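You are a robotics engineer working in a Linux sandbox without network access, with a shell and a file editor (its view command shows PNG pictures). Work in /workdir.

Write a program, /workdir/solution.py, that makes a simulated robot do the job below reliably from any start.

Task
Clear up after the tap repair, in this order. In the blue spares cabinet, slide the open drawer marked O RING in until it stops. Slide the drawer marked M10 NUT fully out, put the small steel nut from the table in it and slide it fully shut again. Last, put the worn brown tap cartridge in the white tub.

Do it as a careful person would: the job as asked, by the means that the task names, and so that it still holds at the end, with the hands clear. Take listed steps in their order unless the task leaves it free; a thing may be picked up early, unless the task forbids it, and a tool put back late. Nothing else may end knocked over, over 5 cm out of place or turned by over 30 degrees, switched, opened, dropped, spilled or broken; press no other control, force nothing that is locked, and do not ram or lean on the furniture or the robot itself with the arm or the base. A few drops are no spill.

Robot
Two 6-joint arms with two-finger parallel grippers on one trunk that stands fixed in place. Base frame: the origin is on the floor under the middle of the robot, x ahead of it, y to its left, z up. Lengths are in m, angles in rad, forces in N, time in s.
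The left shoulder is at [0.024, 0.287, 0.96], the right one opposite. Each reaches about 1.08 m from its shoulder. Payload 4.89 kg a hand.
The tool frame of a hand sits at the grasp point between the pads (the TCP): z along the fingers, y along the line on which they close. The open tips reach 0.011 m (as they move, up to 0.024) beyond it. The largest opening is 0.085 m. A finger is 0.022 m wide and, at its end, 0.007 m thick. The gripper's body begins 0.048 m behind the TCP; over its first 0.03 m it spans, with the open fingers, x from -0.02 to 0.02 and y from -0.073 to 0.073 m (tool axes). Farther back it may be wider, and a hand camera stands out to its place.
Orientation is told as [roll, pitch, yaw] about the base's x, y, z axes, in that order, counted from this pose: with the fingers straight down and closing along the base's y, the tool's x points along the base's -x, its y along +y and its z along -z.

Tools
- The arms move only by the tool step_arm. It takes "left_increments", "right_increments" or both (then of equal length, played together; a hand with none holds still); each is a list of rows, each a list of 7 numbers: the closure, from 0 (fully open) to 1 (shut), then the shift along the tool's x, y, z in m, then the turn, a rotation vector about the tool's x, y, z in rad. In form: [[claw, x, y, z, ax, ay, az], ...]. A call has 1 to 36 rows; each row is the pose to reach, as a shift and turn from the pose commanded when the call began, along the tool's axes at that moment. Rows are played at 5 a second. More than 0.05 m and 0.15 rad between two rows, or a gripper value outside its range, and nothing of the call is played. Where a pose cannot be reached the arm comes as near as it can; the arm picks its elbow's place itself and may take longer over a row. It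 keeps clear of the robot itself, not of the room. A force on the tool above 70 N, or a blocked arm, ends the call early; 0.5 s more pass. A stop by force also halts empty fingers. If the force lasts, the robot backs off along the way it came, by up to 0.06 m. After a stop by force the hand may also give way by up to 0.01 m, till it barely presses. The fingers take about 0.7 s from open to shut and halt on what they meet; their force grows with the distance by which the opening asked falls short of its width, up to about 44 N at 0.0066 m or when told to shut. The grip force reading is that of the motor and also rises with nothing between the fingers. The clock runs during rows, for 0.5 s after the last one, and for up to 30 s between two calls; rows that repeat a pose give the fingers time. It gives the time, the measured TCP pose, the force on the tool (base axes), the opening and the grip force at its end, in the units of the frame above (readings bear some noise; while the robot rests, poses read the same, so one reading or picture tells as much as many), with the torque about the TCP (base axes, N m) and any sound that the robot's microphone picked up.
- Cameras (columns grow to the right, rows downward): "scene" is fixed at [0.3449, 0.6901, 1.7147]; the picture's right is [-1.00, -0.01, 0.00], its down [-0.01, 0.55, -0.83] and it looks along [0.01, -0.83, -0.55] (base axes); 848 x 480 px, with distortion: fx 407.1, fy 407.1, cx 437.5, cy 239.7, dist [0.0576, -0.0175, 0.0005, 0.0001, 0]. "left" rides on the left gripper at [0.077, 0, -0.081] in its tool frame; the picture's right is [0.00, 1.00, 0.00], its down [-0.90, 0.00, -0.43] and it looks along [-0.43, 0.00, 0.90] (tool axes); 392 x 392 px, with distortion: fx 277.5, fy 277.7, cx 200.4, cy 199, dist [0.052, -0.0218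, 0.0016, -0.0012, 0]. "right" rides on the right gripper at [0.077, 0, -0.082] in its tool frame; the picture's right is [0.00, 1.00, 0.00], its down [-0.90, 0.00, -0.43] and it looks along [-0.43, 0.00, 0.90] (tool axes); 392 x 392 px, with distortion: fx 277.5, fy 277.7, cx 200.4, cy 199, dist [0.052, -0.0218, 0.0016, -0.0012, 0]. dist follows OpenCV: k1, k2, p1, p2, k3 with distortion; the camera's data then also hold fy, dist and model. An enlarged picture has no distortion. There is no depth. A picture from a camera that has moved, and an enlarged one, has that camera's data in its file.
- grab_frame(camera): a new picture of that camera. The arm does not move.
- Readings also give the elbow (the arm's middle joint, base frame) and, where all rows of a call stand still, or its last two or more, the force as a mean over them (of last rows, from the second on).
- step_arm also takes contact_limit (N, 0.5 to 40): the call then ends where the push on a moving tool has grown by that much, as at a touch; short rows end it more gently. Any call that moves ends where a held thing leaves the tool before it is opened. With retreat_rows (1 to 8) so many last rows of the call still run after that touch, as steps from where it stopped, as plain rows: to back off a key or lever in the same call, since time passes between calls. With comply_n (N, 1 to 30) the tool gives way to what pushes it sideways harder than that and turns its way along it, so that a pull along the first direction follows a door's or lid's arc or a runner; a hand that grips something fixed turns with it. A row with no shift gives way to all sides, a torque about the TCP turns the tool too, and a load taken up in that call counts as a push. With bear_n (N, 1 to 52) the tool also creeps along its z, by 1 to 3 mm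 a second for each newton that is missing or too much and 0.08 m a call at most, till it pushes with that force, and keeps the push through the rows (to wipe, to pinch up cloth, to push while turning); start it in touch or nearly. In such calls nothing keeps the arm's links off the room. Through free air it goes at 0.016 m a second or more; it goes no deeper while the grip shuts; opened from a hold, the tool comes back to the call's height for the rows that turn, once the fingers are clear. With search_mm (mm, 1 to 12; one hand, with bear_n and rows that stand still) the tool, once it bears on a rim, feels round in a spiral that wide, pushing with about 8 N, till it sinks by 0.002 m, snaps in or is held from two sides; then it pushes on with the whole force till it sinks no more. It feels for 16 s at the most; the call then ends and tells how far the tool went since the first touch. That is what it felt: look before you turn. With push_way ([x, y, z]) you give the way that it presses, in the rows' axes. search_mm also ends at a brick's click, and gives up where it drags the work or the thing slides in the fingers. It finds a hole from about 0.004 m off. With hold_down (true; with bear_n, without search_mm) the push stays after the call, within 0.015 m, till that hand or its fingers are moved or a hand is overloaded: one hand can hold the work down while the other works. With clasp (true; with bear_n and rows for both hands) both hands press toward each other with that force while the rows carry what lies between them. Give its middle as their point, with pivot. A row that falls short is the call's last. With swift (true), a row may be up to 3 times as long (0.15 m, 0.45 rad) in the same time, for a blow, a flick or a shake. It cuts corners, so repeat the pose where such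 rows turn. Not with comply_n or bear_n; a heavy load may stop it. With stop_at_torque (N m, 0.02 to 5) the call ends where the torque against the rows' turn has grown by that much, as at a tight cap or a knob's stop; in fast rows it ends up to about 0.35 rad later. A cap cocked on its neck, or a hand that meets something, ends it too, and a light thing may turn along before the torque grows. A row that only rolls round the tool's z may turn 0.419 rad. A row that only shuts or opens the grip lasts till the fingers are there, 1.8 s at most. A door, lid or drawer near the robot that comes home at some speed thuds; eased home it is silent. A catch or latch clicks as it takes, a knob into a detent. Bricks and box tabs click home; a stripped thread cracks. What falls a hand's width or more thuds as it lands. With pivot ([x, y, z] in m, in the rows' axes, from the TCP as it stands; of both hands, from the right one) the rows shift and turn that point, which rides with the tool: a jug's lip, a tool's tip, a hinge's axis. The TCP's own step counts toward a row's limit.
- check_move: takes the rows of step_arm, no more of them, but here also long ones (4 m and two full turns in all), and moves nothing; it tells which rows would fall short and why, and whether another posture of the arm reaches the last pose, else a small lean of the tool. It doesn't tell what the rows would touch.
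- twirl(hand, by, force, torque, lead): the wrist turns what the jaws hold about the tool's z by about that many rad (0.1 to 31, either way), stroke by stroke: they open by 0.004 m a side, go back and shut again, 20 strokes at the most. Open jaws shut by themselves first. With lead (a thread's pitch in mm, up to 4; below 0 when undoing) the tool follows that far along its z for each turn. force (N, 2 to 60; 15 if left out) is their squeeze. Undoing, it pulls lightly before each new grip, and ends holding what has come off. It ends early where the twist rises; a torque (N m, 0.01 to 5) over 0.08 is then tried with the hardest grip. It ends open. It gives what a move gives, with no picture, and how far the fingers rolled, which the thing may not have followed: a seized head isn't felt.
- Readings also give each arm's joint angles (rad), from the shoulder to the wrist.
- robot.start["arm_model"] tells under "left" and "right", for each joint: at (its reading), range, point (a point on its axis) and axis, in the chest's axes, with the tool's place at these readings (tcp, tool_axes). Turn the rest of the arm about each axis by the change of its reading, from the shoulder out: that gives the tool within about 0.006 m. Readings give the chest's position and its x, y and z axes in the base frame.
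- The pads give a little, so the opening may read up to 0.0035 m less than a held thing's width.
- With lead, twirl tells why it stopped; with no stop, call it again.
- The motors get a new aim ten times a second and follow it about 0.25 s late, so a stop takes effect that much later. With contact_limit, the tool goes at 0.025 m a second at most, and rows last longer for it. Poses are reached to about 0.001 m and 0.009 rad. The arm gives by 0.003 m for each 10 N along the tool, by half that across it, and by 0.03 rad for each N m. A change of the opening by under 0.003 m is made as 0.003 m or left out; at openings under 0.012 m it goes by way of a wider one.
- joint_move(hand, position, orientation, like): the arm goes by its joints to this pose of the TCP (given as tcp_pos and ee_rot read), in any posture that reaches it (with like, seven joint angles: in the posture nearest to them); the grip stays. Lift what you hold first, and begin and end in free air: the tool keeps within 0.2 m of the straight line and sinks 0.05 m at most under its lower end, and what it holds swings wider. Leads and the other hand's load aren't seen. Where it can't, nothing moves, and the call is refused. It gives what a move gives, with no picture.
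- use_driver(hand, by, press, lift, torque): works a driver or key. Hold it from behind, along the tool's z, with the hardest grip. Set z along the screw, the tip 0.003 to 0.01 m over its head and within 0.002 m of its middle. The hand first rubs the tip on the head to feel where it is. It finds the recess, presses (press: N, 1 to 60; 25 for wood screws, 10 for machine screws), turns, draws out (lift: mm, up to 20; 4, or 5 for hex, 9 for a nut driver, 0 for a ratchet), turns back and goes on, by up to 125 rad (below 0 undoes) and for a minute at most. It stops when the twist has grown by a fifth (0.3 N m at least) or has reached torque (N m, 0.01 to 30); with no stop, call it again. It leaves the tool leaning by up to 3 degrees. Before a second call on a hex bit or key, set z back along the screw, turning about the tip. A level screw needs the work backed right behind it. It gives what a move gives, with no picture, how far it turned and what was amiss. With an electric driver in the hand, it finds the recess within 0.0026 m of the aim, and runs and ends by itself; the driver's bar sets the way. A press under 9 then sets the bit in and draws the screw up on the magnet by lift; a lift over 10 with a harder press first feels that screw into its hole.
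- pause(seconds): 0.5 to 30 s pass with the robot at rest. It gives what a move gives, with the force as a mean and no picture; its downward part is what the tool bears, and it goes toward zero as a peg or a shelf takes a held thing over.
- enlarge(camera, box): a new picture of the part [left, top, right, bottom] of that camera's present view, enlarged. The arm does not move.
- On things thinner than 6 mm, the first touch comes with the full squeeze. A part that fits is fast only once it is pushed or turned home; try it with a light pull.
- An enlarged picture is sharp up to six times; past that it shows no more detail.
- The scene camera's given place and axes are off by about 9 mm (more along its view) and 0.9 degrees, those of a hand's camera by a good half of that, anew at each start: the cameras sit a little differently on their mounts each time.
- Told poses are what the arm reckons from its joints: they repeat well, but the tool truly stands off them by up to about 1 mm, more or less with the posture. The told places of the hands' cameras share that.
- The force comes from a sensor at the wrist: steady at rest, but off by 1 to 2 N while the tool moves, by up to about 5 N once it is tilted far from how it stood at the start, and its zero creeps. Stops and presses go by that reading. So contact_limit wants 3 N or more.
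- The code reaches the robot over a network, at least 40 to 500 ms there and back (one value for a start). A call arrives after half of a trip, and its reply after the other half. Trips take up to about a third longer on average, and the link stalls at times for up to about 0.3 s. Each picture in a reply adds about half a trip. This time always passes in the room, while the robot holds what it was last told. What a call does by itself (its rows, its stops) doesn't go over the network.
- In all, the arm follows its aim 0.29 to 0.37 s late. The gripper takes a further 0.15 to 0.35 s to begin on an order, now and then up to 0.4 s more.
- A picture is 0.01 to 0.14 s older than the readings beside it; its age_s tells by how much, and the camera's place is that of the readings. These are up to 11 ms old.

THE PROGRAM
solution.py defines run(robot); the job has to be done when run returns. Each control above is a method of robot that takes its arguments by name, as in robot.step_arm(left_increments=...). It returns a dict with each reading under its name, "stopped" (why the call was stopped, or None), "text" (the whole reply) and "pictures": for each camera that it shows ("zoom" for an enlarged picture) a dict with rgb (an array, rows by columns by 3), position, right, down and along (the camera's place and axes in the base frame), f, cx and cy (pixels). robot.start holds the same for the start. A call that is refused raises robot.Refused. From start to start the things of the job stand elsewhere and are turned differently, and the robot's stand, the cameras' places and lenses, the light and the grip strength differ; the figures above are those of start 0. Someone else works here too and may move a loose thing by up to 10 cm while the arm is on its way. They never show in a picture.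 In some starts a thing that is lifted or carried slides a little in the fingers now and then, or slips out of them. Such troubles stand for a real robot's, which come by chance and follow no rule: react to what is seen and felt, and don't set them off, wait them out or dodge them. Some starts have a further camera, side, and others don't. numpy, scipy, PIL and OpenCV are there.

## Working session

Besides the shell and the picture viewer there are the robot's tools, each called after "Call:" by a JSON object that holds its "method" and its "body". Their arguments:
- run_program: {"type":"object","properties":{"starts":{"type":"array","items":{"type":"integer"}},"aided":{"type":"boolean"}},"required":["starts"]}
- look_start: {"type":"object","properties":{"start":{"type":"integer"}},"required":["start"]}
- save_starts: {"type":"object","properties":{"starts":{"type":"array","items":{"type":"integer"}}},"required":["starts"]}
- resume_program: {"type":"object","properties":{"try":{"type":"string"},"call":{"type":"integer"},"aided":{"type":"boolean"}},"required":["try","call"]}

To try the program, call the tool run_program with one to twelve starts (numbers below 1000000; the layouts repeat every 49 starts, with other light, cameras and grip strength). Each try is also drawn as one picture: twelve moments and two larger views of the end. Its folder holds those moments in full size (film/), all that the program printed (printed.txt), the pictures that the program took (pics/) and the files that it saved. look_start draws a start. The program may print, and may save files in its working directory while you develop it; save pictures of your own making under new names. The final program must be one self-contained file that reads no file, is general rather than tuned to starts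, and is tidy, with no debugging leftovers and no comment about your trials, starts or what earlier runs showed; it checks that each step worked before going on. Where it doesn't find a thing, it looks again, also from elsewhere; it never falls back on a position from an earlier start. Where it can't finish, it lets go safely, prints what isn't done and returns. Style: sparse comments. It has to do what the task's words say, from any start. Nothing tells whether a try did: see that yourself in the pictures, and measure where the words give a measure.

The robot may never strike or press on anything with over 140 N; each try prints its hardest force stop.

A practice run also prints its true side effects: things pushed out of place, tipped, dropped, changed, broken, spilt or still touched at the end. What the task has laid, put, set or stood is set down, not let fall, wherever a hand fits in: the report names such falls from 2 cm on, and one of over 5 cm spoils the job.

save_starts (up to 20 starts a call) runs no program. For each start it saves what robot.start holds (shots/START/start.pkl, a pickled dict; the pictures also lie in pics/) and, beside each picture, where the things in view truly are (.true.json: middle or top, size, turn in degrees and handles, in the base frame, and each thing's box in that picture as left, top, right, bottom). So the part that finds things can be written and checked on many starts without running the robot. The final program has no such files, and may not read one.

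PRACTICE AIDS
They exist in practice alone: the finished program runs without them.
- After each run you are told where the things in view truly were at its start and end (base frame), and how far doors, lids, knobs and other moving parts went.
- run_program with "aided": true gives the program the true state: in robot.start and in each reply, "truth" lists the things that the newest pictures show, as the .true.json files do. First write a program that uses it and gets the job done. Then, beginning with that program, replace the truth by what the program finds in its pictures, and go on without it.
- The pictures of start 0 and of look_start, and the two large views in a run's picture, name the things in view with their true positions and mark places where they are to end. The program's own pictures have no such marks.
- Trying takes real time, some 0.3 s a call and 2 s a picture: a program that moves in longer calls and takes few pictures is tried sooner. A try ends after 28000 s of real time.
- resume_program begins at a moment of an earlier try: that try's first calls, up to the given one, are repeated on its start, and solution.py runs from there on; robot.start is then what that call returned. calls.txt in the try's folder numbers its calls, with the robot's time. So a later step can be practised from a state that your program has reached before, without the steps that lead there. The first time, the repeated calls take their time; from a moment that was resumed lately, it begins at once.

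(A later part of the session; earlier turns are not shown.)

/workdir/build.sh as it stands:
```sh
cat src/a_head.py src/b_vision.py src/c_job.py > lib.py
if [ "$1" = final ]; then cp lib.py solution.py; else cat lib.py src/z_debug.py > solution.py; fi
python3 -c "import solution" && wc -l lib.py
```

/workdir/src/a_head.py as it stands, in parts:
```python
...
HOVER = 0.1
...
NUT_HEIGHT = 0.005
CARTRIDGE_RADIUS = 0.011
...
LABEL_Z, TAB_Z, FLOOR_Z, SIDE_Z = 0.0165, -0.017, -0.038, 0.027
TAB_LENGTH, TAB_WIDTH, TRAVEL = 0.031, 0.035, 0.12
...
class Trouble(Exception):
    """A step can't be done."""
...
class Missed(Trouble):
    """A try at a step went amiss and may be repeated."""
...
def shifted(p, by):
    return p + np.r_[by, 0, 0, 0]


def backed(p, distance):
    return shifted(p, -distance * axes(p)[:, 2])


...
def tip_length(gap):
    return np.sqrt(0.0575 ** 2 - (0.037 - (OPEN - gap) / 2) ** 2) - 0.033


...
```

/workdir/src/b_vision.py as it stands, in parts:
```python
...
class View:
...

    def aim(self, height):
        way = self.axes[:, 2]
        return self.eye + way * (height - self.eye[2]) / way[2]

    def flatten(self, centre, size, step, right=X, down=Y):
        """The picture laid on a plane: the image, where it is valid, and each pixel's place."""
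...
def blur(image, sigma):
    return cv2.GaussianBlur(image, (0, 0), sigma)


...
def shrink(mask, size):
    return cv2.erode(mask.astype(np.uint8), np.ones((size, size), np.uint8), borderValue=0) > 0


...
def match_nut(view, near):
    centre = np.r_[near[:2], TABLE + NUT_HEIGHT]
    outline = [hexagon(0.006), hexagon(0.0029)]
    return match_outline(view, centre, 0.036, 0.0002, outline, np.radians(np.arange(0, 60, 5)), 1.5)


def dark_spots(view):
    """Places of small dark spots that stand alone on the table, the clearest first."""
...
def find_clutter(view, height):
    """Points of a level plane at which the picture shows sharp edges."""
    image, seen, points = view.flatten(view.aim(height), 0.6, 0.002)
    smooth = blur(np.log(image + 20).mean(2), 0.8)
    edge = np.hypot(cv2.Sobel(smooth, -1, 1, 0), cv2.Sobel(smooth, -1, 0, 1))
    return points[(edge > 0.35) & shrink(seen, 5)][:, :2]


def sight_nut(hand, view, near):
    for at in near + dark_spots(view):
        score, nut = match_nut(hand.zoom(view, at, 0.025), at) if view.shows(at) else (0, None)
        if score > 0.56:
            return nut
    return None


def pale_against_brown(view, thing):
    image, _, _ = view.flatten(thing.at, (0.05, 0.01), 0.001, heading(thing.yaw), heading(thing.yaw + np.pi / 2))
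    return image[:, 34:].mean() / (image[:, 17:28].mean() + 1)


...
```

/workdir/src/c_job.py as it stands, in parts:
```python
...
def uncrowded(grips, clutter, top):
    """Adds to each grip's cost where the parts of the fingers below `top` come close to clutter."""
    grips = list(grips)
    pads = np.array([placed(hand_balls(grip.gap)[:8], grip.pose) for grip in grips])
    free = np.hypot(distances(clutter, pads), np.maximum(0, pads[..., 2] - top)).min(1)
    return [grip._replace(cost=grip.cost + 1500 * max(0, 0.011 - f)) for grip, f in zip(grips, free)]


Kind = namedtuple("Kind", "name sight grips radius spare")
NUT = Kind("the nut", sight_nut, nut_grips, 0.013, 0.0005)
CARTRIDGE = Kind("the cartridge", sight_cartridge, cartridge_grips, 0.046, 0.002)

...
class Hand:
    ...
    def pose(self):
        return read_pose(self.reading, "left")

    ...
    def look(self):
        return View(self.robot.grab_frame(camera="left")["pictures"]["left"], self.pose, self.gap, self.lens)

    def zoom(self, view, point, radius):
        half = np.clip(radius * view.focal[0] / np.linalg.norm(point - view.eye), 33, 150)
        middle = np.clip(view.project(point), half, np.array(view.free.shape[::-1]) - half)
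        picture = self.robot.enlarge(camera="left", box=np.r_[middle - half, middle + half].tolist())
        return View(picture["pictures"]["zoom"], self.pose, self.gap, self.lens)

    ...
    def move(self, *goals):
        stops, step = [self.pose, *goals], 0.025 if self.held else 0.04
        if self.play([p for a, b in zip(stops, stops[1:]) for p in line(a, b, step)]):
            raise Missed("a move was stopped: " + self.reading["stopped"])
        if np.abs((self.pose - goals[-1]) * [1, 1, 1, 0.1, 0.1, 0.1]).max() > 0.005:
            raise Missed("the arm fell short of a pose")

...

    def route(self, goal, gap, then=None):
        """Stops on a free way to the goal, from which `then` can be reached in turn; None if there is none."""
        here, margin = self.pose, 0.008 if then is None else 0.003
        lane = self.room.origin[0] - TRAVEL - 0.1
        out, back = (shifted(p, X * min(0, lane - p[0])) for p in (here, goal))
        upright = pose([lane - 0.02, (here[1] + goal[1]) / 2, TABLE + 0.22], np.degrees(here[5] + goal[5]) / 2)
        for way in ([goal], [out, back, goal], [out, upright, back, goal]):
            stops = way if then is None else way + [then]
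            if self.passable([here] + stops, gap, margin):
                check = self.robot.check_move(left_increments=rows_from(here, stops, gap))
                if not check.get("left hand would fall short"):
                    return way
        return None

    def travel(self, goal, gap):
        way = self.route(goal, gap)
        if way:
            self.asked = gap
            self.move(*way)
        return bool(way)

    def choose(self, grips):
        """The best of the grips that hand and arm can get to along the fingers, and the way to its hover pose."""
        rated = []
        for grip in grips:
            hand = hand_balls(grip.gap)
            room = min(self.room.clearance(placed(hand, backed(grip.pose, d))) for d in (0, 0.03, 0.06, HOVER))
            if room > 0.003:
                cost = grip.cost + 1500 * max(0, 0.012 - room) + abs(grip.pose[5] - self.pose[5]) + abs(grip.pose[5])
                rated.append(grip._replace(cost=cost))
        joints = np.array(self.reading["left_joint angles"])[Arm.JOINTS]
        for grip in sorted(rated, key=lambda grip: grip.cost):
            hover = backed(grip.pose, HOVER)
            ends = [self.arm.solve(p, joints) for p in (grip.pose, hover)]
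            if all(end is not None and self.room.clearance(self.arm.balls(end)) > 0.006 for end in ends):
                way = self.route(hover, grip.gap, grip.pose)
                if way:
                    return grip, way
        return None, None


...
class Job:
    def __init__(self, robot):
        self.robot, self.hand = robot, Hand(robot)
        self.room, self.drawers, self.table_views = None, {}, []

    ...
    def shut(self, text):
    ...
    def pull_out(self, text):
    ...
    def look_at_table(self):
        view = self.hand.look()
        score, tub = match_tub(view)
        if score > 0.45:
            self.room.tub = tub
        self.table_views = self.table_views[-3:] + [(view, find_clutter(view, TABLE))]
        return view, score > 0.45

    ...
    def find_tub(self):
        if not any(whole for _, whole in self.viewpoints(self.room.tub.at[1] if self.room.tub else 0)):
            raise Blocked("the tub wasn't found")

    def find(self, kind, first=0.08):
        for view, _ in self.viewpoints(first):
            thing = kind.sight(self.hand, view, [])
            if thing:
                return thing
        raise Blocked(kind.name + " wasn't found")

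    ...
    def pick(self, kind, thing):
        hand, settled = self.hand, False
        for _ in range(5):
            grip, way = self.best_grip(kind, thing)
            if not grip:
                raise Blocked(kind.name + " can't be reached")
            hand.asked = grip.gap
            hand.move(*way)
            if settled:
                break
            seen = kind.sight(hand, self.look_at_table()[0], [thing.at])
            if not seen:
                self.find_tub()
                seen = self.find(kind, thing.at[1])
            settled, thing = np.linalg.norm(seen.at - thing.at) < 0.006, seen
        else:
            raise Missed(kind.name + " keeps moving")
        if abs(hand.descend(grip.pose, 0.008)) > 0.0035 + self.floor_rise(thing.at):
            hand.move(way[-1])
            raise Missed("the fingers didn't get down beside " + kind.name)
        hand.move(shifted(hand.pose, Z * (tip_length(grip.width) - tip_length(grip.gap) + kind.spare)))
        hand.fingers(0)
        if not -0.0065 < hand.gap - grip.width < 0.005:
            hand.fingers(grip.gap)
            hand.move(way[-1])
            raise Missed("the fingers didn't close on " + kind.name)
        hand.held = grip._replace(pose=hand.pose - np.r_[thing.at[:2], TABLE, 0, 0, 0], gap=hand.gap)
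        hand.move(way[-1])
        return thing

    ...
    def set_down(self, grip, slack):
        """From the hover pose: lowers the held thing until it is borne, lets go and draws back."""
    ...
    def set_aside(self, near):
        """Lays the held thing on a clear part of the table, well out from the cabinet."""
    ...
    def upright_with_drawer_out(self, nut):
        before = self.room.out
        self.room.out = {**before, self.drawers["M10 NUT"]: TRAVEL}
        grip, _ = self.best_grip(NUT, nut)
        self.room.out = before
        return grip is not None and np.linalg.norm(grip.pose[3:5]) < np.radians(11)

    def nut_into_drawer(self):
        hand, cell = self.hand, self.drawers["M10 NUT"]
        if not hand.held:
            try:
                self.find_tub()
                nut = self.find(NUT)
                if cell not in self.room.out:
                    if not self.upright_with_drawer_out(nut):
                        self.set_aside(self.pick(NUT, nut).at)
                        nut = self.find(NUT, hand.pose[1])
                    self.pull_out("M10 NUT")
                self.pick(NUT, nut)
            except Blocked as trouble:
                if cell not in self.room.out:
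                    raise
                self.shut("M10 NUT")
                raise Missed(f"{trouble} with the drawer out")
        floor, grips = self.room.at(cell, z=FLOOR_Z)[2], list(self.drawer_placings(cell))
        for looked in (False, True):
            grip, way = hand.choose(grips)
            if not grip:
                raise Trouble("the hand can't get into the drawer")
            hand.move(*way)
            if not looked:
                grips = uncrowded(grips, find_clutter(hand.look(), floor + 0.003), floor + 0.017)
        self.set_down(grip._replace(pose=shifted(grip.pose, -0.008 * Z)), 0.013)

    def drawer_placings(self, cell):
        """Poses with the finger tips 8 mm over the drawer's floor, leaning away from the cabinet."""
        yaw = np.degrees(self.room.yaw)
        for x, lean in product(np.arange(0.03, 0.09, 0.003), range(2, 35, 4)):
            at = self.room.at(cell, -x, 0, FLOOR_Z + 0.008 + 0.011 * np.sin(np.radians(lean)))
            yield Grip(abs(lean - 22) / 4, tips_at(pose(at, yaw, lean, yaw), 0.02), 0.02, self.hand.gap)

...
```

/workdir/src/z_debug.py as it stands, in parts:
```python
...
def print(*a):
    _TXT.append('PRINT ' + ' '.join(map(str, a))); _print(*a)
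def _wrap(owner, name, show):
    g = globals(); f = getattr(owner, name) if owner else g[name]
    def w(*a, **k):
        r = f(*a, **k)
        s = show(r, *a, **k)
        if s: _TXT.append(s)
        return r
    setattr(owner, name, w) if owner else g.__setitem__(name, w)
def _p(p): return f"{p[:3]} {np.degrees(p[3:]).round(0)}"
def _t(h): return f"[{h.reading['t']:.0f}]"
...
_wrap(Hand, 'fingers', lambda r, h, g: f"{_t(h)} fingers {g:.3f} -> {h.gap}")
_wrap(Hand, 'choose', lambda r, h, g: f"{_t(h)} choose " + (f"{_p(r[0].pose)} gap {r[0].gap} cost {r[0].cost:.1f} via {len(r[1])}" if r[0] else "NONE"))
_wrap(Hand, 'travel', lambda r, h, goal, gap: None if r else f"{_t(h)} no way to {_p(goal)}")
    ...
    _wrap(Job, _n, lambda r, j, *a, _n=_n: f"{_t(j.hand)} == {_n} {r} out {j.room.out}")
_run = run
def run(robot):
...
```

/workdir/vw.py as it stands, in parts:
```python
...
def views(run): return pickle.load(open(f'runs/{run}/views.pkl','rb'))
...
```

View /workdir/v/a.png

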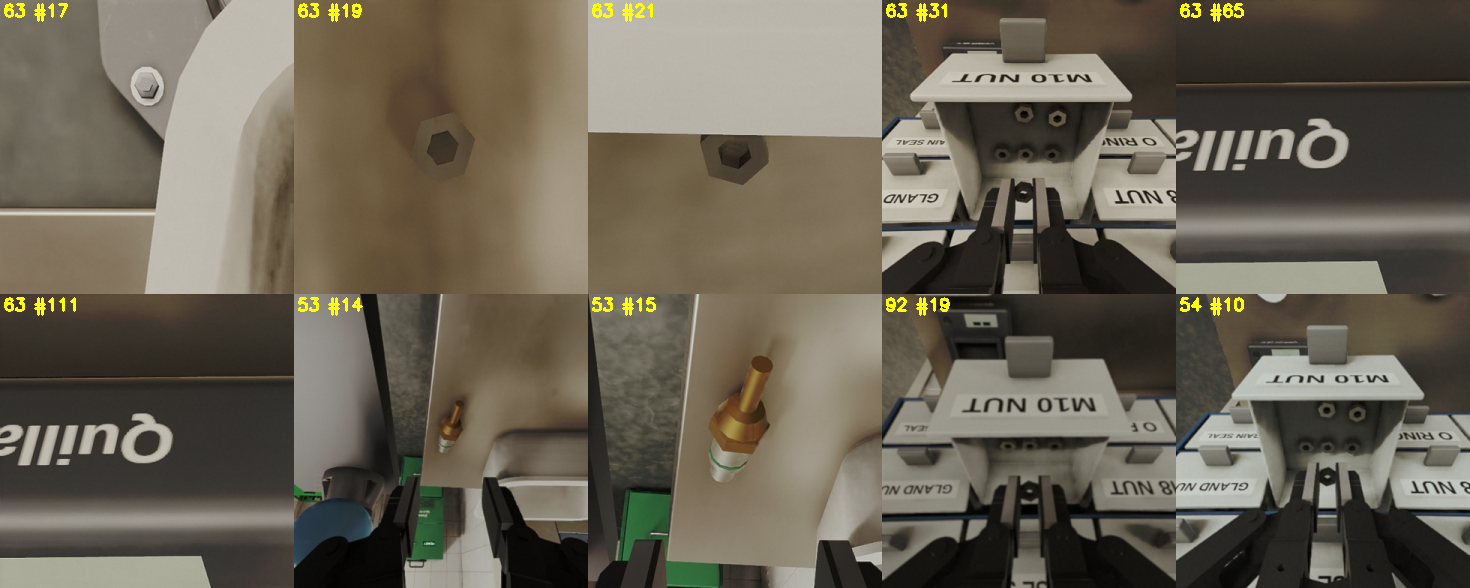

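```bash
cd /workdir; python3 - <<'E'
p='src/b_vision.py'; s=open(p).read()
a=s.index("def sight_nut"); b=s.index("def pale_against_brown")
s=s[:a]+'''def ring_against_ground(view, thing):
    image, _, points = view.flatten(thing.at, 0.024, 0.0004)
    radius = np.linalg.norm(points - thing.at, axis=2)
    return np.median(image[np.abs(radius - 0.004) < 0.001]) / (np.median(image[radius > 0.008]) + 1)


def sight_nut(hand, view, near):
    for at in filter(view.shows, near + dark_spots(view)):
        close = hand.zoom(view, at, 0.025)
        score, nut = match_nut(close, at)
        if score > 0.61 and ring_against_ground(close, nut) < 2.2:
            return nut
    return None


'''+s[b:]
s=s.replace('''def ring_against_ground''','''def changed_area(before, after, centre, size):
    """The area of a level patch that looks different in the two views."""
    (old, seen, _), (new, also_seen, _) = (view.flatten(centre, size, 0.0005) for view in (before, after))
    change = np.log(blur(new.mean(2), 1.5) + 10) - np.log(blur(old.mean(2), 1.5) + 10)
    change -= cv2.blur(change, (61, 61))
    return np.count_nonzero(shrink((np.abs(change) > 0.15) & seen & also_seen, 3)) * 0.0005 ** 2


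def ring_against_ground''')
s=s.replace('''    def aim(self, height):''','''    def slant(self, point):
        return np.linalg.norm((point - self.eye)[:2]) / (self.eye[2] - point[2])

    def aim(self, height):''')
open(p,'w').write(s)

p='src/c_job.py'; s=open(p).read()
s=s.replace('''Kind = namedtuple("Kind", "name sight grips radius spare")
NUT = Kind("the nut", sight_nut, nut_grips, 0.013, 0.0005)
CARTRIDGE = Kind("the cartridge", sight_cartridge, cartridge_grips, 0.046, 0.002)''','''Kind = namedtuple("Kind", "name sight grips radius height")
NUT = Kind("the nut", sight_nut, nut_grips, 0.015, NUT_HEIGHT)
CARTRIDGE = Kind("the cartridge", sight_cartridge, cartridge_grips, 0.046, 2 * CARTRIDGE_RADIUS)''')
s=s.replace("tip_length(grip.gap) + kind.spare)","tip_length(grip.gap) + kind.height / 12)")
s=s.replace('''            seen = kind.sight(hand, self.look_at_table()[0], [thing.at])
            if not seen:
                self.find_tub()
                seen = self.find(kind, thing.at[1])
            settled, thing = np.linalg.norm(seen.at - thing.at) < 0.006, seen
''','''            view, _ = self.look_at_table()
            seen, slant = kind.sight(hand, view, [thing.at]), view.slant(thing.at)
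            if not seen:
                self.find_tub()
                seen, slant = self.find(kind, thing.at[1]), 0
            # A slanting view misplaces a thing by a part of its height.
            settled = np.linalg.norm(seen.at - thing.at) < 0.005 + 0.5 * kind.height * slant
            if not settled or kind.height * slant < 0.016:
                thing = seen
''')
s=s.replace("def route(self, goal, gap, then=None):","def route(self, goal, gap, then=None, via=()):")
s=s.replace("for way in ([goal], [out, back, goal], [out, upright, back, goal]):","for way in ([*via, goal], [goal], [out, back, goal], [out, upright, back, goal])[not via:]:")
s=s.replace("def choose(self, grips):","def choose(self, grips, via=()):").replace("self.route(hover, grip.gap, grip.pose)","self.route(hover, grip.gap, grip.pose, via)")
a=s.index("    def nut_into_drawer"); b=s.index("    def drawer_placings")
s=s[:a]+'''    def look_into(self, cell):
        for x, lean, yaw in product((-0.075, -0.095), (20, 28, 36), (-80, 80)):
            at = self.room.at(cell, x, 0.02 * np.sign(yaw), 0.1)
            if self.hand.travel(pose(at, yaw, lean), 0.06):
                return self.hand.look()
        raise Trouble("the hand can't look into the drawer")

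    def fetch_nut(self, cell):
        self.find_tub()
        nut = self.find(NUT)
        if cell not in self.room.out:
            if not self.upright_with_drawer_out(nut):
                self.set_aside(self.pick(NUT, nut).at)
                nut = self.find(NUT, self.hand.pose[1])
            self.pull_out("M10 NUT")
            self.drawer_view = self.look_into(cell)
        self.pick(NUT, nut)

    def nut_into_drawer(self):
        hand, cell = self.hand, self.drawers["M10 NUT"]
        if not hand.held:
            try:
                self.fetch_nut(cell)
            except Blocked as trouble:
                if cell not in self.room.out:
                    raise
                self.shut("M10 NUT")
                raise Missed(f"{trouble} with the drawer out")
        floor = self.room.at(cell, -0.05, 0, FLOOR_Z + 0.003)
        grips = uncrowded(self.drawer_placings(cell), find_clutter(self.drawer_view, floor[2]), floor[2] + 0.014)
        # It goes up beside the drawer, on the side away from the tub.
        beside = self.room.at(cell, -TRAVEL - 0.07, 0.13 * np.sign(floor[1] - self.room.tub.at[1]), 0.1)
        grip, way = hand.choose(grips, [pose([*beside[:2], hand.pose[2]], 0, 18), pose(beside, 0, 18)])
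        if not grip:
            raise Trouble("the hand can't get into the drawer")
        try:
            hand.move(*way)
            self.set_down(grip._replace(pose=shifted(grip.pose, -0.008 * Z)), 0.013)
        except Missed as miss:
            if hand.held or hand.pose[2] < floor[2]:
                raise
            print("Looking for the nut, because", miss)
            hand.move(backed(hand.pose, np.clip(way[-1][2] - hand.pose[2], 0, HOVER)))
        if changed_area(self.drawer_view, self.look_into(cell), floor, (0.13, 0.11)) < 12e-6:
            raise Missed("the nut isn't seen in the drawer")

'''+s[b:]
s=s.replace("self.room, self.drawers, self.table_views = None, {}, []","self.room, self.drawers, self.table_views, self.drawer_view = None, {}, [], None")
open(p,'w').write(s)
p='src/z_debug.py'; s=open(p).read()
s=s.replace("lambda r, h, g: f\"{_t(h)} choose \"","lambda r, h, *g: f\"{_t(h)} choose \"")
s=s.replace("_run = run","""_wrap(None, 'changed_area', lambda r, *a: f"  #{len(_LOG)-1} changed {r*1e6:.0f} mm2")
_wrap(None, 'ring_against_ground', lambda r, *a: f"    ring {r:.2f}")
_play = Hand.play
def _play2(h, poses, **k):
    p0 = h.pose
    try: return _play(h, poses, **k)
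    except Missed:
        _TXT.append(f"{_t(h)} SLIP from {_p(p0)} at {_p(h.pose)} gap {h.gap} {h.reading['stopped']} | {h.reading['text'].split('chest axes')[-1][55:300]!r}"); raise
Hand.play = _play2
_run = run""")
open(p,'w').write(s)
E
sh build.sh
cat > lg.sh <<'E'
grep -v "nut 0\.[0-4]\| tub \|feel False\|brown\|shape\|label\|feel True\|fingers 0.0[236]" "$@" | cut -c1-260
E
```

```text
978 lib.py
```

Call:
{"method": "run_program", "body": {"starts": [53,63,92]}}

```text
start 53: the program ran to its end; ended at 233 s after 119 calls; force stops 0; side effects: none; picture: runs/009_start53/film.png
truly, at the start (base frame, m): O ring drawer middle [0.499, 0.15, 1.133], slid to 0.12 (shut 0.0, open 0.12); M10 nut drawer middle [0.619, 0.02, 1.224], slid to 0.0 (shut 0.0, open 0.12); steel nut middle [0.33, 0.232, 0.882], turned -68.0 degrees; worn tap cartridge middle [0.254, -0.028, 0.891], turned -93.0 degrees; food tub middle [0.387, -0.089, 0.912], turned 9.0 degrees; table foot drawer middle [0.619, -0.11, 1.406], slid to 0.0 (shut 0.0, open 0.12); spray rose drawer middle [0.619, -0.11, 1.315], slid to 0.0 (shut 0.0, open 0.12); rack clip drawer middle [0.619, 0.02, 1.406], slid to 0.0 (shut 0.0, open 0.12); 13 A fuse drawer middle [0.619, 0.28, 1.406], slid to 0.0 (shut 0.0, open 0.12); wall plug drawer middle [0.619, 0.15, 1.406], slid to 0.0 (shut 0.0, open 0.12); rinse jet drawer middle [0.619, 0.02, 1.315], slid to 0.0 (shut 0.0, open 0.12); cold cartridge drawer middle [0.619, 0.28, 1.315], slid to 0.0 (shut 0.0, open 0.12); spray rose middle [0.665, -0.138, 1.304], turned -66.0 degrees; wash jet drawer middle [0.619, 0.15, 1.315], slid to 0.0 (shut 0.0, open 0.12); spray rose middle [0.668, -0.08, 1.304], turned -70.0 degrees; gland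 nut drawer middle [0.619, -0.11, 1.224], slid to 0.0 (shut 0.0, open 0.12)
truly, at the end (base frame, m): O ring drawer middle [0.619, 0.15, 1.133], slid to -0.0 (shut 0.0, open 0.12); M10 nut drawer middle [0.619, 0.02, 1.224], slid to -0.0 (shut 0.0, open 0.12); worn tap cartridge middle [0.335, 0.104, 0.891], turned -83.0 degrees; food tub middle [0.387, -0.089, 0.912], turned 9.0 degrees; M8 nut drawer middle [0.619, 0.15, 1.224], slid to 0.0 (shut 0.0, open 0.12); adjustable spanner middle [0.4, 0.3, 0.888], turned -96.0 degrees; wash jet drawer middle [0.619, 0.15, 1.315], slid to 0.0 (shut 0.0, open 0.12); fibre washer drawer middle [0.619, 0.02, 1.133], slid to 0.0 (shut 0.0, open 0.12); M6 nut drawer middle [0.619, 0.28, 1.224], slid to 0.0 (shut 0.0, open 0.12); hose washer drawer middle [0.619, 0.28, 1.133], slid to 0.0 (shut 0.0, open 0.12); rinse jet drawer middle [0.619, 0.02, 1.315], slid to 0.0 (shut 0.0, open 0.12); cold cartridge drawer middle [0.619, 0.28, 1.315], slid to 0.0 (shut 0.0, open 0.12); cross screwdriver middle [0.29, 0.37, 0.895], turned -82.0 degrees; wall plug drawer middle [0.619, 0.15, 1.406], slid to 0.0 (shut 0.0, open 0.12); rack clip drawer middle [0.619, 0.02, 1.406], slid to 0.0 (shut 0.0, open 0.12); 13 A fuse drawer middle [0.619, 0.28, 1.406], slid to 0.0 (shut 0.0, open 0.12)
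truly, parts that move: O ring drawer slides from 0 (shut) to 120 (open) mm: 120 at the start, -0 to 120 on the way, -0 at the end; M10 nut drawer slides from 0 (shut) to 120 (open) mm: 0 at the start, 0 to 120 on the way, -0 at the end; table foot drawer slides from 0 (shut) to 120 (open) mm: 0 at the start, 0 to 0 on the way, 0 at the end; spray rose drawer slides from 0 (shut) to 120 (open) mm: 0 at the start, 0 to 0 on the way, 0 at the end; rack clip drawer slides from 0 (shut) to 120 (open) mm: 0 at the start, 0 to 0 on the way, 0 at the end; 13 A fuse drawer slides from 0 (shut) to 120 (open) mm: 0 at the start, 0 to 0 on the way, 0 at the end; wall plug drawer slides from 0 (shut) to 120 (open) mm: 0 at the start, 0 to 0 on the way, 0 at the end; rinse jet drawer slides from 0 (shut) to 120 (open) mm: 0 at the start, 0 to 0 on the way, 0 at the end
Trying again: nothing firm was felt at the height where the thing should come to rest
Trying again: nothing firm was felt at the height where the thing should come to rest
Trying again: nothing firm was felt at the height where the thing should come to rest
Trying again: nothing firm was felt at the height where the thing should come to rest
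Trying again: nothing firm was felt at the height where the thing should come to rest
Stopped, because nothing firm was felt at the height where the thing should come to rest. Not done: putting the cartridge in the tub.

start 63: the program ran to its end; ended at 248 s after 136 calls; force stops 0; side effects: none; picture: runs/009_start63/film.png
truly, at the start (base frame, m): O ring drawer middle [0.499, 0.2, 1.133], slid to 0.12 (shut 0.0, open 0.12); M10 nut drawer middle [0.619, 0.07, 1.224], slid to 0.0 (shut 0.0, open 0.12); steel nut middle [0.41, -0.022, 0.882], turned 93.0 degrees; worn tap cartridge middle [0.285, 0.109, 0.891], turned -83.0 degrees; food tub middle [0.293, -0.029, 0.912], turned 169.0 degrees; gland nut drawer middle [0.619, -0.06, 1.224], slid to 0.0 (shut 0.0, open 0.12); spray rose drawer middle [0.619, -0.06, 1.315], slid to 0.0 (shut 0.0, open 0.12); drain seal drawer middle [0.619, -0.06, 1.133], slid to 0.0 (shut 0.0, open 0.12); table foot drawer middle [0.619, -0.06, 1.406], slid to 0.0 (shut 0.0, open 0.12); wall plug drawer middle [0.619, 0.2, 1.406], slid to 0.0 (shut 0.0, open 0.12); 13 A fuse drawer middle [0.619, 0.33, 1.406], slid to 0.0 (shut 0.0, open 0.12); wash jet drawer middle [0.619, 0.2, 1.315], slid to 0.0 (shut 0.0, open 0.12); M10 nut middle [0.665, 0.043, 1.207], turned -120.0 degrees; cold cartridge drawer middle [0.619, 0.33, 1.315], slid to 0.0 (shut 0.0, open 0.12); rack clip drawer middle [0.619, 0.07, 1.406], slid to 0.0 (shut 0.0, open 0.12); rinse jet drawer middle [0.619, 0.07, 1.315], slid to 0.0 (shut 0.0, open 0.12)
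truly, at the end (base frame, m): O ring drawer middle [0.619, 0.2, 1.133], slid to -0.0 (shut 0.0, open 0.12); M10 nut drawer middle [0.619, 0.07, 1.224], slid to -0.0 (shut 0.0, open 0.12); steel nut middle [0.64, 0.07, 1.206], turned 150.0 degrees; worn tap cartridge middle [0.293, -0.025, 0.895], turned -86.0 degrees; food tub middle [0.293, -0.029, 0.912], turned 169.0 degrees; M8 nut drawer middle [0.619, 0.2, 1.224], slid to 0.0 (shut 0.0, open 0.12); O ring seal middle [0.612, 0.231, 1.114], turned -144.0 degrees; fibre washer drawer middle [0.619, 0.07, 1.133], slid to 0.0 (shut 0.0, open 0.12); wash jet drawer middle [0.619, 0.2, 1.315], slid to 0.0 (shut 0.0, open 0.12); rinse jet drawer middle [0.619, 0.07, 1.315], slid to 0.0 (shut 0.0, open 0.12); adjustable spanner middle [0.4, 0.35, 0.888], turned -96.0 degrees; hose washer drawer middle [0.619, 0.33, 1.133], slid to 0.0 (shut 0.0, open 0.12); M6 nut drawer middle [0.619, 0.33, 1.224], slid to 0.0 (shut 0.0, open 0.12); O ring seal middle [0.665, 0.227, 1.114], turned -8.0 degrees; drain seal drawer middle [0.619, -0.06, 1.133], slid to 0.0 (shut 0.0, open 0.12); gland nut drawer middle [0.619, -0.06, 1.224], slid to 0.0 (shut 0.0, open 0.12)
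truly, parts that move: O ring drawer slides from 0 (shut) to 120 (open) mm: 120 at the start, -0 to 120 on the way, -0 at the end; M10 nut drawer slides from 0 (shut) to 120 (open) mm: 0 at the start, 0 to 120 on the way, -0 at the end; gland nut drawer slides from 0 (shut) to 120 (open) mm: 0 at the start, 0 to 0 on the way, 0 at the end; spray rose drawer slides from 0 (shut) to 120 (open) mm: 0 at the start, 0 to 0 on the way, 0 at the end; drain seal drawer slides from 0 (shut) to 120 (open) mm: 0 at the start, 0 to 0 on the way, 0 at the end; table foot drawer slides from 0 (shut) to 120 (open) mm: 0 at the start, 0 to 0 on the way, 0 at the end; wall plug drawer slides from 0 (shut) to 120 (open) mm: 0 at the start, 0 to 0 on the way, 0 at the end; 13 A fuse drawer slides from 0 (shut) to 120 (open) mm: 0 at the start, 0 to 0 on the way, 0 at the end
Trying again: it slipped out of the fingers

start 92: the program ran to its end; ended at 209 s after 118 calls; force stops 0; side effects: none; picture: runs/009_start92/film.png
truly, at the start (base frame, m): O ring drawer middle [0.749, 0.1, 1.133], slid to 0.12 (shut 0.0, open 0.12); M10 nut drawer middle [0.869, -0.03, 1.224], slid to 0.0 (shut 0.0, open 0.12); steel nut middle [0.62, -0.051, 0.882], turned 178.0 degrees; worn tap cartridge middle [0.533, -0.042, 0.891], turned -12.0 degrees; food tub middle [0.64, -0.16, 0.912], turned -90.0 degrees
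truly, at the end (base frame, m): O ring drawer middle [0.869, 0.1, 1.133], slid to -0.0 (shut 0.0, open 0.12); M10 nut drawer middle [0.869, -0.03, 1.224], slid to -0.0 (shut 0.0, open 0.12); worn tap cartridge middle [0.637, -0.16, 0.895], turned -12.0 degrees; food tub middle [0.64, -0.16, 0.912], turned -90.0 degrees; M8 nut drawer middle [0.869, 0.1, 1.224], slid to 0.0 (shut 0.0, open 0.12); adjustable spanner middle [0.65, 0.25, 0.888], turned -96.0 degrees; M6 nut drawer middle [0.869, 0.23, 1.224], slid to 0.0 (shut 0.0, open 0.12); hose washer drawer middle [0.869, 0.23, 1.133], slid to 0.0 (shut 0.0, open 0.12); cross screwdriver middle [0.54, 0.32, 0.895], turned -82.0 degrees; wash jet drawer middle [0.869, 0.1, 1.315], slid to 0.0 (shut 0.0, open 0.12); cold cartridge drawer middle [0.869, 0.23, 1.315], slid to 0.0 (shut 0.0, open 0.12); fibre washer drawer middle [0.869, -0.03, 1.133], slid to 0.0 (shut 0.0, open 0.12); M5 nut drawer middle [0.869, 0.36, 1.224], slid to 0.0 (shut 0.0, open 0.12); tap washer drawer middle [0.869, 0.36, 1.133], slid to 0.0 (shut 0.0, open 0.12); rinse jet drawer middle [0.869, -0.03, 1.315], slid to 0.0 (shut 0.0, open 0.12); wall plug drawer middle [0.869, 0.1, 1.406], slid to 0.0 (shut 0.0, open 0.12)
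truly, parts that move: O ring drawer slides from 0 (shut) to 120 (open) mm: 120 at the start, -0 to 120 on the way, -0 at the end; M10 nut drawer slides from 0 (shut) to 120 (open) mm: 0 at the start, 0 to 120 on the way, -0 at the end; wash jet drawer slides from 0 (shut) to 120 (open) mm: 0 at the start, 0 to 0 on the way, 0 at the end; rinse jet drawer slides from 0 (shut) to 120 (open) mm: 0 at the start, 0 to 0 on the way, 0 at the end; wall plug drawer slides from 0 (shut) to 120 (open) mm: 0 at the start, 0 to 0 on the way, 0 at the end; M8 nut drawer slides from 0 (shut) to 120 (open) mm: 0 at the start, 0 to 0 on the way, 0 at the end; rack clip drawer slides from 0 (shut) to 120 (open) mm: 0 at the start, 0 to 0 on the way, 0 at the end; cold cartridge drawer slides from 0 (shut) to 120 (open) mm: 0 at the start, 0 to 0 on the way, 0 at the end
```

```bash
cd /workdir; ls; ls runs; cat build.sh; cat lg.sh; wc -l src/*
```

```text
build.sh
cal006.pkl
kin.py
labels.npz
lg.sh
lib.py
mont.py
pics
runs
shots
show.py
solution.py
src
start0
summ.py
t1.py
t2.py
t3.py
t4.py
t5.py
t6.py
t7.py
t8.py
t9.py
util.py
v
vw.py
002_start1
005_start0
006_start1
006_start11
006_start14
006_start17
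006_start18
006_start2
006_start3
006_start31
006_start4
006_start40
006_start43
006_start5
007_start50
007_start66
008_start53
008_start54
008_start63
008_start64
008_start67
008_start68
008_start89
008_start92
009_start53
009_start63
009_start92
cat src/a_head.py src/b_vision.py src/c_job.py > lib.py
if [ "$1" = final ]; then cp lib.py solution.py; else cat lib.py src/z_debug.py > solution.py; fi
python3 -c "import solution" && wc -l lib.py
grep -v "nut 0\.[0-4]\| tub \|feel False\|brown\|shape\|label\|feel True\|fingers 0.0[236]" "$@" | cut -c1-260
  214 src/a_head.py
  282 src/b_vision.py
  482 src/c_job.py
   62 src/vis0.py
   42 src/vis1.py
   53 src/z_debug.py
 1135 total
```

```bash
cd /workdir; cat src/a_head.py
```

```text
"""Clear up after the tap repair, working with the left arm and its hand camera."""
from collections import namedtuple
from functools import lru_cache
from itertools import product

import cv2
import numpy as np
from PIL import Image, ImageDraw, ImageFont
from scipy.optimize import least_squares
from scipy.spatial import cKDTree
from scipy.spatial.transform import Rotation

X, Y, Z = np.eye(3)
DOWN = np.diag([-1.0, 1.0, -1.0])
OPEN = 0.0854
HOVER = 0.1

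TABLE = 0.88
TUB_RIM = TABLE + 0.065
TUB_OUTER = (0.177, 0.163, 0.035)  # length, width, corner radius
TUB_INNER = (0.149, 0.135, 0.021)
TUB_FLOOR = (0.125, 0.110, 0.015)
NUT_HEIGHT = 0.005
CARTRIDGE_RADIUS = 0.011
BROWN_PART = [(-0.04, 0.004), (-0.014, 0.004), (-0.014, 0.007), (-0.004, 0.012), (0.005, 0.012)]
PALE_PART = [(0.005, 0.0095), (0.028, 0.0095), (0.028, 0.006), (0.04, 0.006)]

# A drawer's measures count from the middle of its front: x inward, y left, z up.
FRONT = np.array([0.124, 0.082])
PITCH = np.array([0.130, 0.091])
LABEL = np.array([0.086, 0.016])
LABEL_Z, TAB_Z, FLOOR_Z, SIDE_Z = 0.0165, -0.017, -0.038, 0.027
TAB_LENGTH, TAB_WIDTH, TRAVEL = 0.031, 0.035, 0.12

Thing = namedtuple("Thing", "at yaw")


class Trouble(Exception):
    """A step can't be done."""


class Blocked(Trouble):
    """A thing can't be seen or reached as matters stand."""


class Missed(Trouble):
    """A try at a step went amiss and may be repeated."""


# ---- Poses: [x, y, z, the lean from straight down as a level rotation vector, yaw] ----

def turn(vector):
    return Rotation.from_rotvec(vector).as_matrix()


def heading(angle):
    return np.array([np.cos(angle), np.sin(angle), 0.0])


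def pose(at, yaw=0.0, lean=0.0, toward=0.0):
    yaw, lean, toward = np.radians([yaw, lean, toward])
    return np.r_[at, lean * np.sin(toward), -lean * np.cos(toward), yaw]


def axes(p):
    return turn([p[3], p[4], 0]) @ turn(Z * p[5]) @ DOWN


def read_pose(reading, hand):
    R = Rotation.from_euler("xyz", reading[hand + "_ee_rot"]).as_matrix()
    swing = np.cross(Z, R[:, 2])
    swing /= np.sinc(np.arccos(np.clip(R[2, 2], -1, 1)) / np.pi)
    twist = turn(-swing) @ R
    return np.r_[reading[hand + "_tcp_pos"], swing[:2], np.arctan2(twist[1, 0], twist[0, 0])]


def shifted(p, by):
    return p + np.r_[by, 0, 0, 0]


def backed(p, distance):
    return shifted(p, -distance * axes(p)[:, 2])


def line(a, b, step, angle=0.12):
    count = max(np.linalg.norm((b - a)[:3]) / step, np.linalg.norm((b - a)[3:]) / angle, 1)
    return list(np.linspace(a, b, int(np.ceil(count)) + 1)[1:])


def rows_from(start, poses, gap):
    R = axes(start)
    return [np.r_[1 - gap / OPEN, (p - start)[:3] @ R, Rotation.from_matrix(R.T @ axes(p)).as_rotvec()].tolist()
            for p in poses]


def tip_length(gap):
    return np.sqrt(0.0575 ** 2 - (0.037 - (OPEN - gap) / 2) ** 2) - 0.033


def tips_at(p, gap):
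    """Moves the pose so that the finger tips, not the TCP, lie at its place."""
    return backed(p, tip_length(gap))


# ---- Shapes of the robot and the room ----

@lru_cache
def hand_balls(gap):
    """Balls (x, y, z, radius) in the tool frame that outline fingers, body and camera."""
    tip, balls = tip_length(gap), []
    for up in np.arange(0.004, 0.105, 0.006):
        wide = np.interp(up, [0, 0.037, 0.051, 0.088], np.array([0.008, 0.01, 0.031, 0.061])
                         + gap * np.array([0.5, 0.5, 0.5, 0.14]))
        deep = 0.011 if up < 0.04 else 0.02
        across = (-1, 1) if up < 0.055 else (-1, -0.6, -0.2, 0.2, 0.6, 1)
        balls += [(x * (deep - 0.004), y * (wide - 0.004), tip - up, 0.004) for x in (-1, 1) for y in across]
    balls += [(*(0.03 * heading(a)[:2]), -0.085, 0.008) for a in np.arange(12) * np.pi / 6]
    balls += [(0, 0, z, 0.038) for z in (-0.11, -0.13, -0.15)]
    return np.array(balls + [(0.083, 0, -0.093, 0.026), (0.06, 0, -0.11, 0.014)])


def placed(balls, p):
    return np.c_[balls[:, :3] @ axes(p).T + p[:3], balls[:, 3]]


class Arm:
    JOINTS = [0, 1, 3, 4, 5, 6]

    def __init__(self, start):
        model, chest = start["arm_model"]["left"], np.array(start["chest position"])
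        self.at, self.range, self.point, self.axis = (
            np.array(model[key], float)[self.JOINTS] for key in ("at", "range", "point", "axis"))
        self.point += chest
        self.tcp, self.tool = model["tcp"] + chest, np.array(model["tool_axes"]).T

    def forward(self, joints):
        R, t, points, ways = np.eye(3), np.zeros(3), [], []
        for point, axis, r in zip(self.point, self.axis, turn(self.axis * (joints - self.at)[:, None])):
            points.append(R @ point + t)
            ways.append(R @ axis)
            t, R = t + R @ (point - r @ point), R @ r
        return R @ self.tcp + t, R @ self.tool, np.array(points), np.array(ways)

    def solve(self, p, joints):
        goal = axes(p)
        for _ in range(25):
            tcp, R, points, ways = self.forward(joints)
            error = np.r_[p[:3] - tcp, Rotation.from_matrix(goal @ R.T).as_rotvec()]
            if np.abs(error).max() < 5e-4:
                return joints
            J = np.vstack([np.cross(ways, tcp - points).T, ways.T])
            change = np.linalg.solve(J.T @ J + 1e-4 * np.eye(6), J.T @ error)
            joints = np.clip(joints + change * min(1, 0.3 / np.abs(change).max()), *(self.range + [0.04, -0.04]).T)
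        return None

    def balls(self, joints):
        _, R, (_, _, elbow, first, second, flange), _ = self.forward(joints)
        middle = flange - 0.1 * R[:, 2]
        links = [(elbow, first, 0.045), (first, second, 0.058), (second, middle, 0.058), (middle, flange, 0.042)]
        return np.array([(*at, radius) for a, b, radius in links
                         for at in np.linspace(a, b, int(np.linalg.norm(b - a) / 0.03) + 2)])


def box_distance(excess):
    return np.linalg.norm(np.maximum(excess, 0), axis=-1) + np.minimum(excess.max(-1), 0)


def rounded_distance(xy, length, width, radius):
    return box_distance(np.abs(xy) - np.stack([length / 2 - radius, width / 2 - radius], -1)) - radius


class Room:
    """What is known of the cabinet (its drawers go by column and row), the tub and the clutter."""

    def __init__(self, origin):
        self.origin, self.yaw, self.cells = origin, 0.0, [(0, 0)]
        self.out, self.tub, self.clutter = {}, None, np.zeros((0, 2))

    def at(self, cell, x=0.0, y=0.0, z=0.0):
        return self.origin + turn(Z * self.yaw) @ (np.r_[0, cell * PITCH] + [x, y, z])

    def cell_of(self, point):
        local = (point - self.origin) @ turn(Z * self.yaw)
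        return tuple(int(k) for k in np.round(local[1:] / PITCH))

    def boxes(self):
        wide, high = FRONT / 2
        boxes = [[(0, -1, min(row for _, row in self.cells) * PITCH[1] - 0.066), (0.3, 1, 2)]]
        boxes += [[(-TAB_LENGTH, y - TAB_WIDTH / 2, z + TAB_Z - 0.004), (0, y + TAB_WIDTH / 2, z + TAB_Z + 0.004)]
                  for y, z in (cell * PITCH for cell in self.cells if cell not in self.out)]
        for cell, out in self.out.items():
            boxes += list(np.r_[-out, cell * PITCH] + [
                [(0, -wide, -high), (0.003, wide, high)],
                [(-TAB_LENGTH, -TAB_WIDTH / 2, TAB_Z - 0.004), (0, TAB_WIDTH / 2, TAB_Z + 0.004)],
                [(0, -wide, -high), (out, 0.005 - wide, SIDE_Z)],
                [(0, wide - 0.005, -high), (out, wide, SIDE_Z)],
                [(0, -wide, -high), (out, wide, FLOOR_Z)]])
        return np.array(boxes)

    def clearance(self, balls):
        points = ((balls[:, :3] - self.origin) @ turn(Z * self.yaw))[:, None]
        low, high = self.boxes().swapaxes(0, 1)
        distance = box_distance(np.maximum(low - points, points - high)).min(1)
        if self.tub:
            xy, z = ((balls[:, :3] - self.tub.at) @ turn(Z * self.tub.yaw))[:, :2], balls[:, 2]
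            inner = (np.interp(z, [TABLE, TUB_RIM], sizes) for sizes in zip(TUB_FLOOR, TUB_INNER))
            wall = np.maximum(rounded_distance(xy, *TUB_OUTER), -rounded_distance(xy, *inner))
            distance = np.minimum(distance, box_distance(np.c_[wall, z - TUB_RIM]))
        return (distance - balls[:, 3]).min()

    def in_tub(self, point):
        return rounded_distance(((point - self.tub.at) @ turn(Z * self.tub.yaw))[:2], *TUB_INNER) < 0
```

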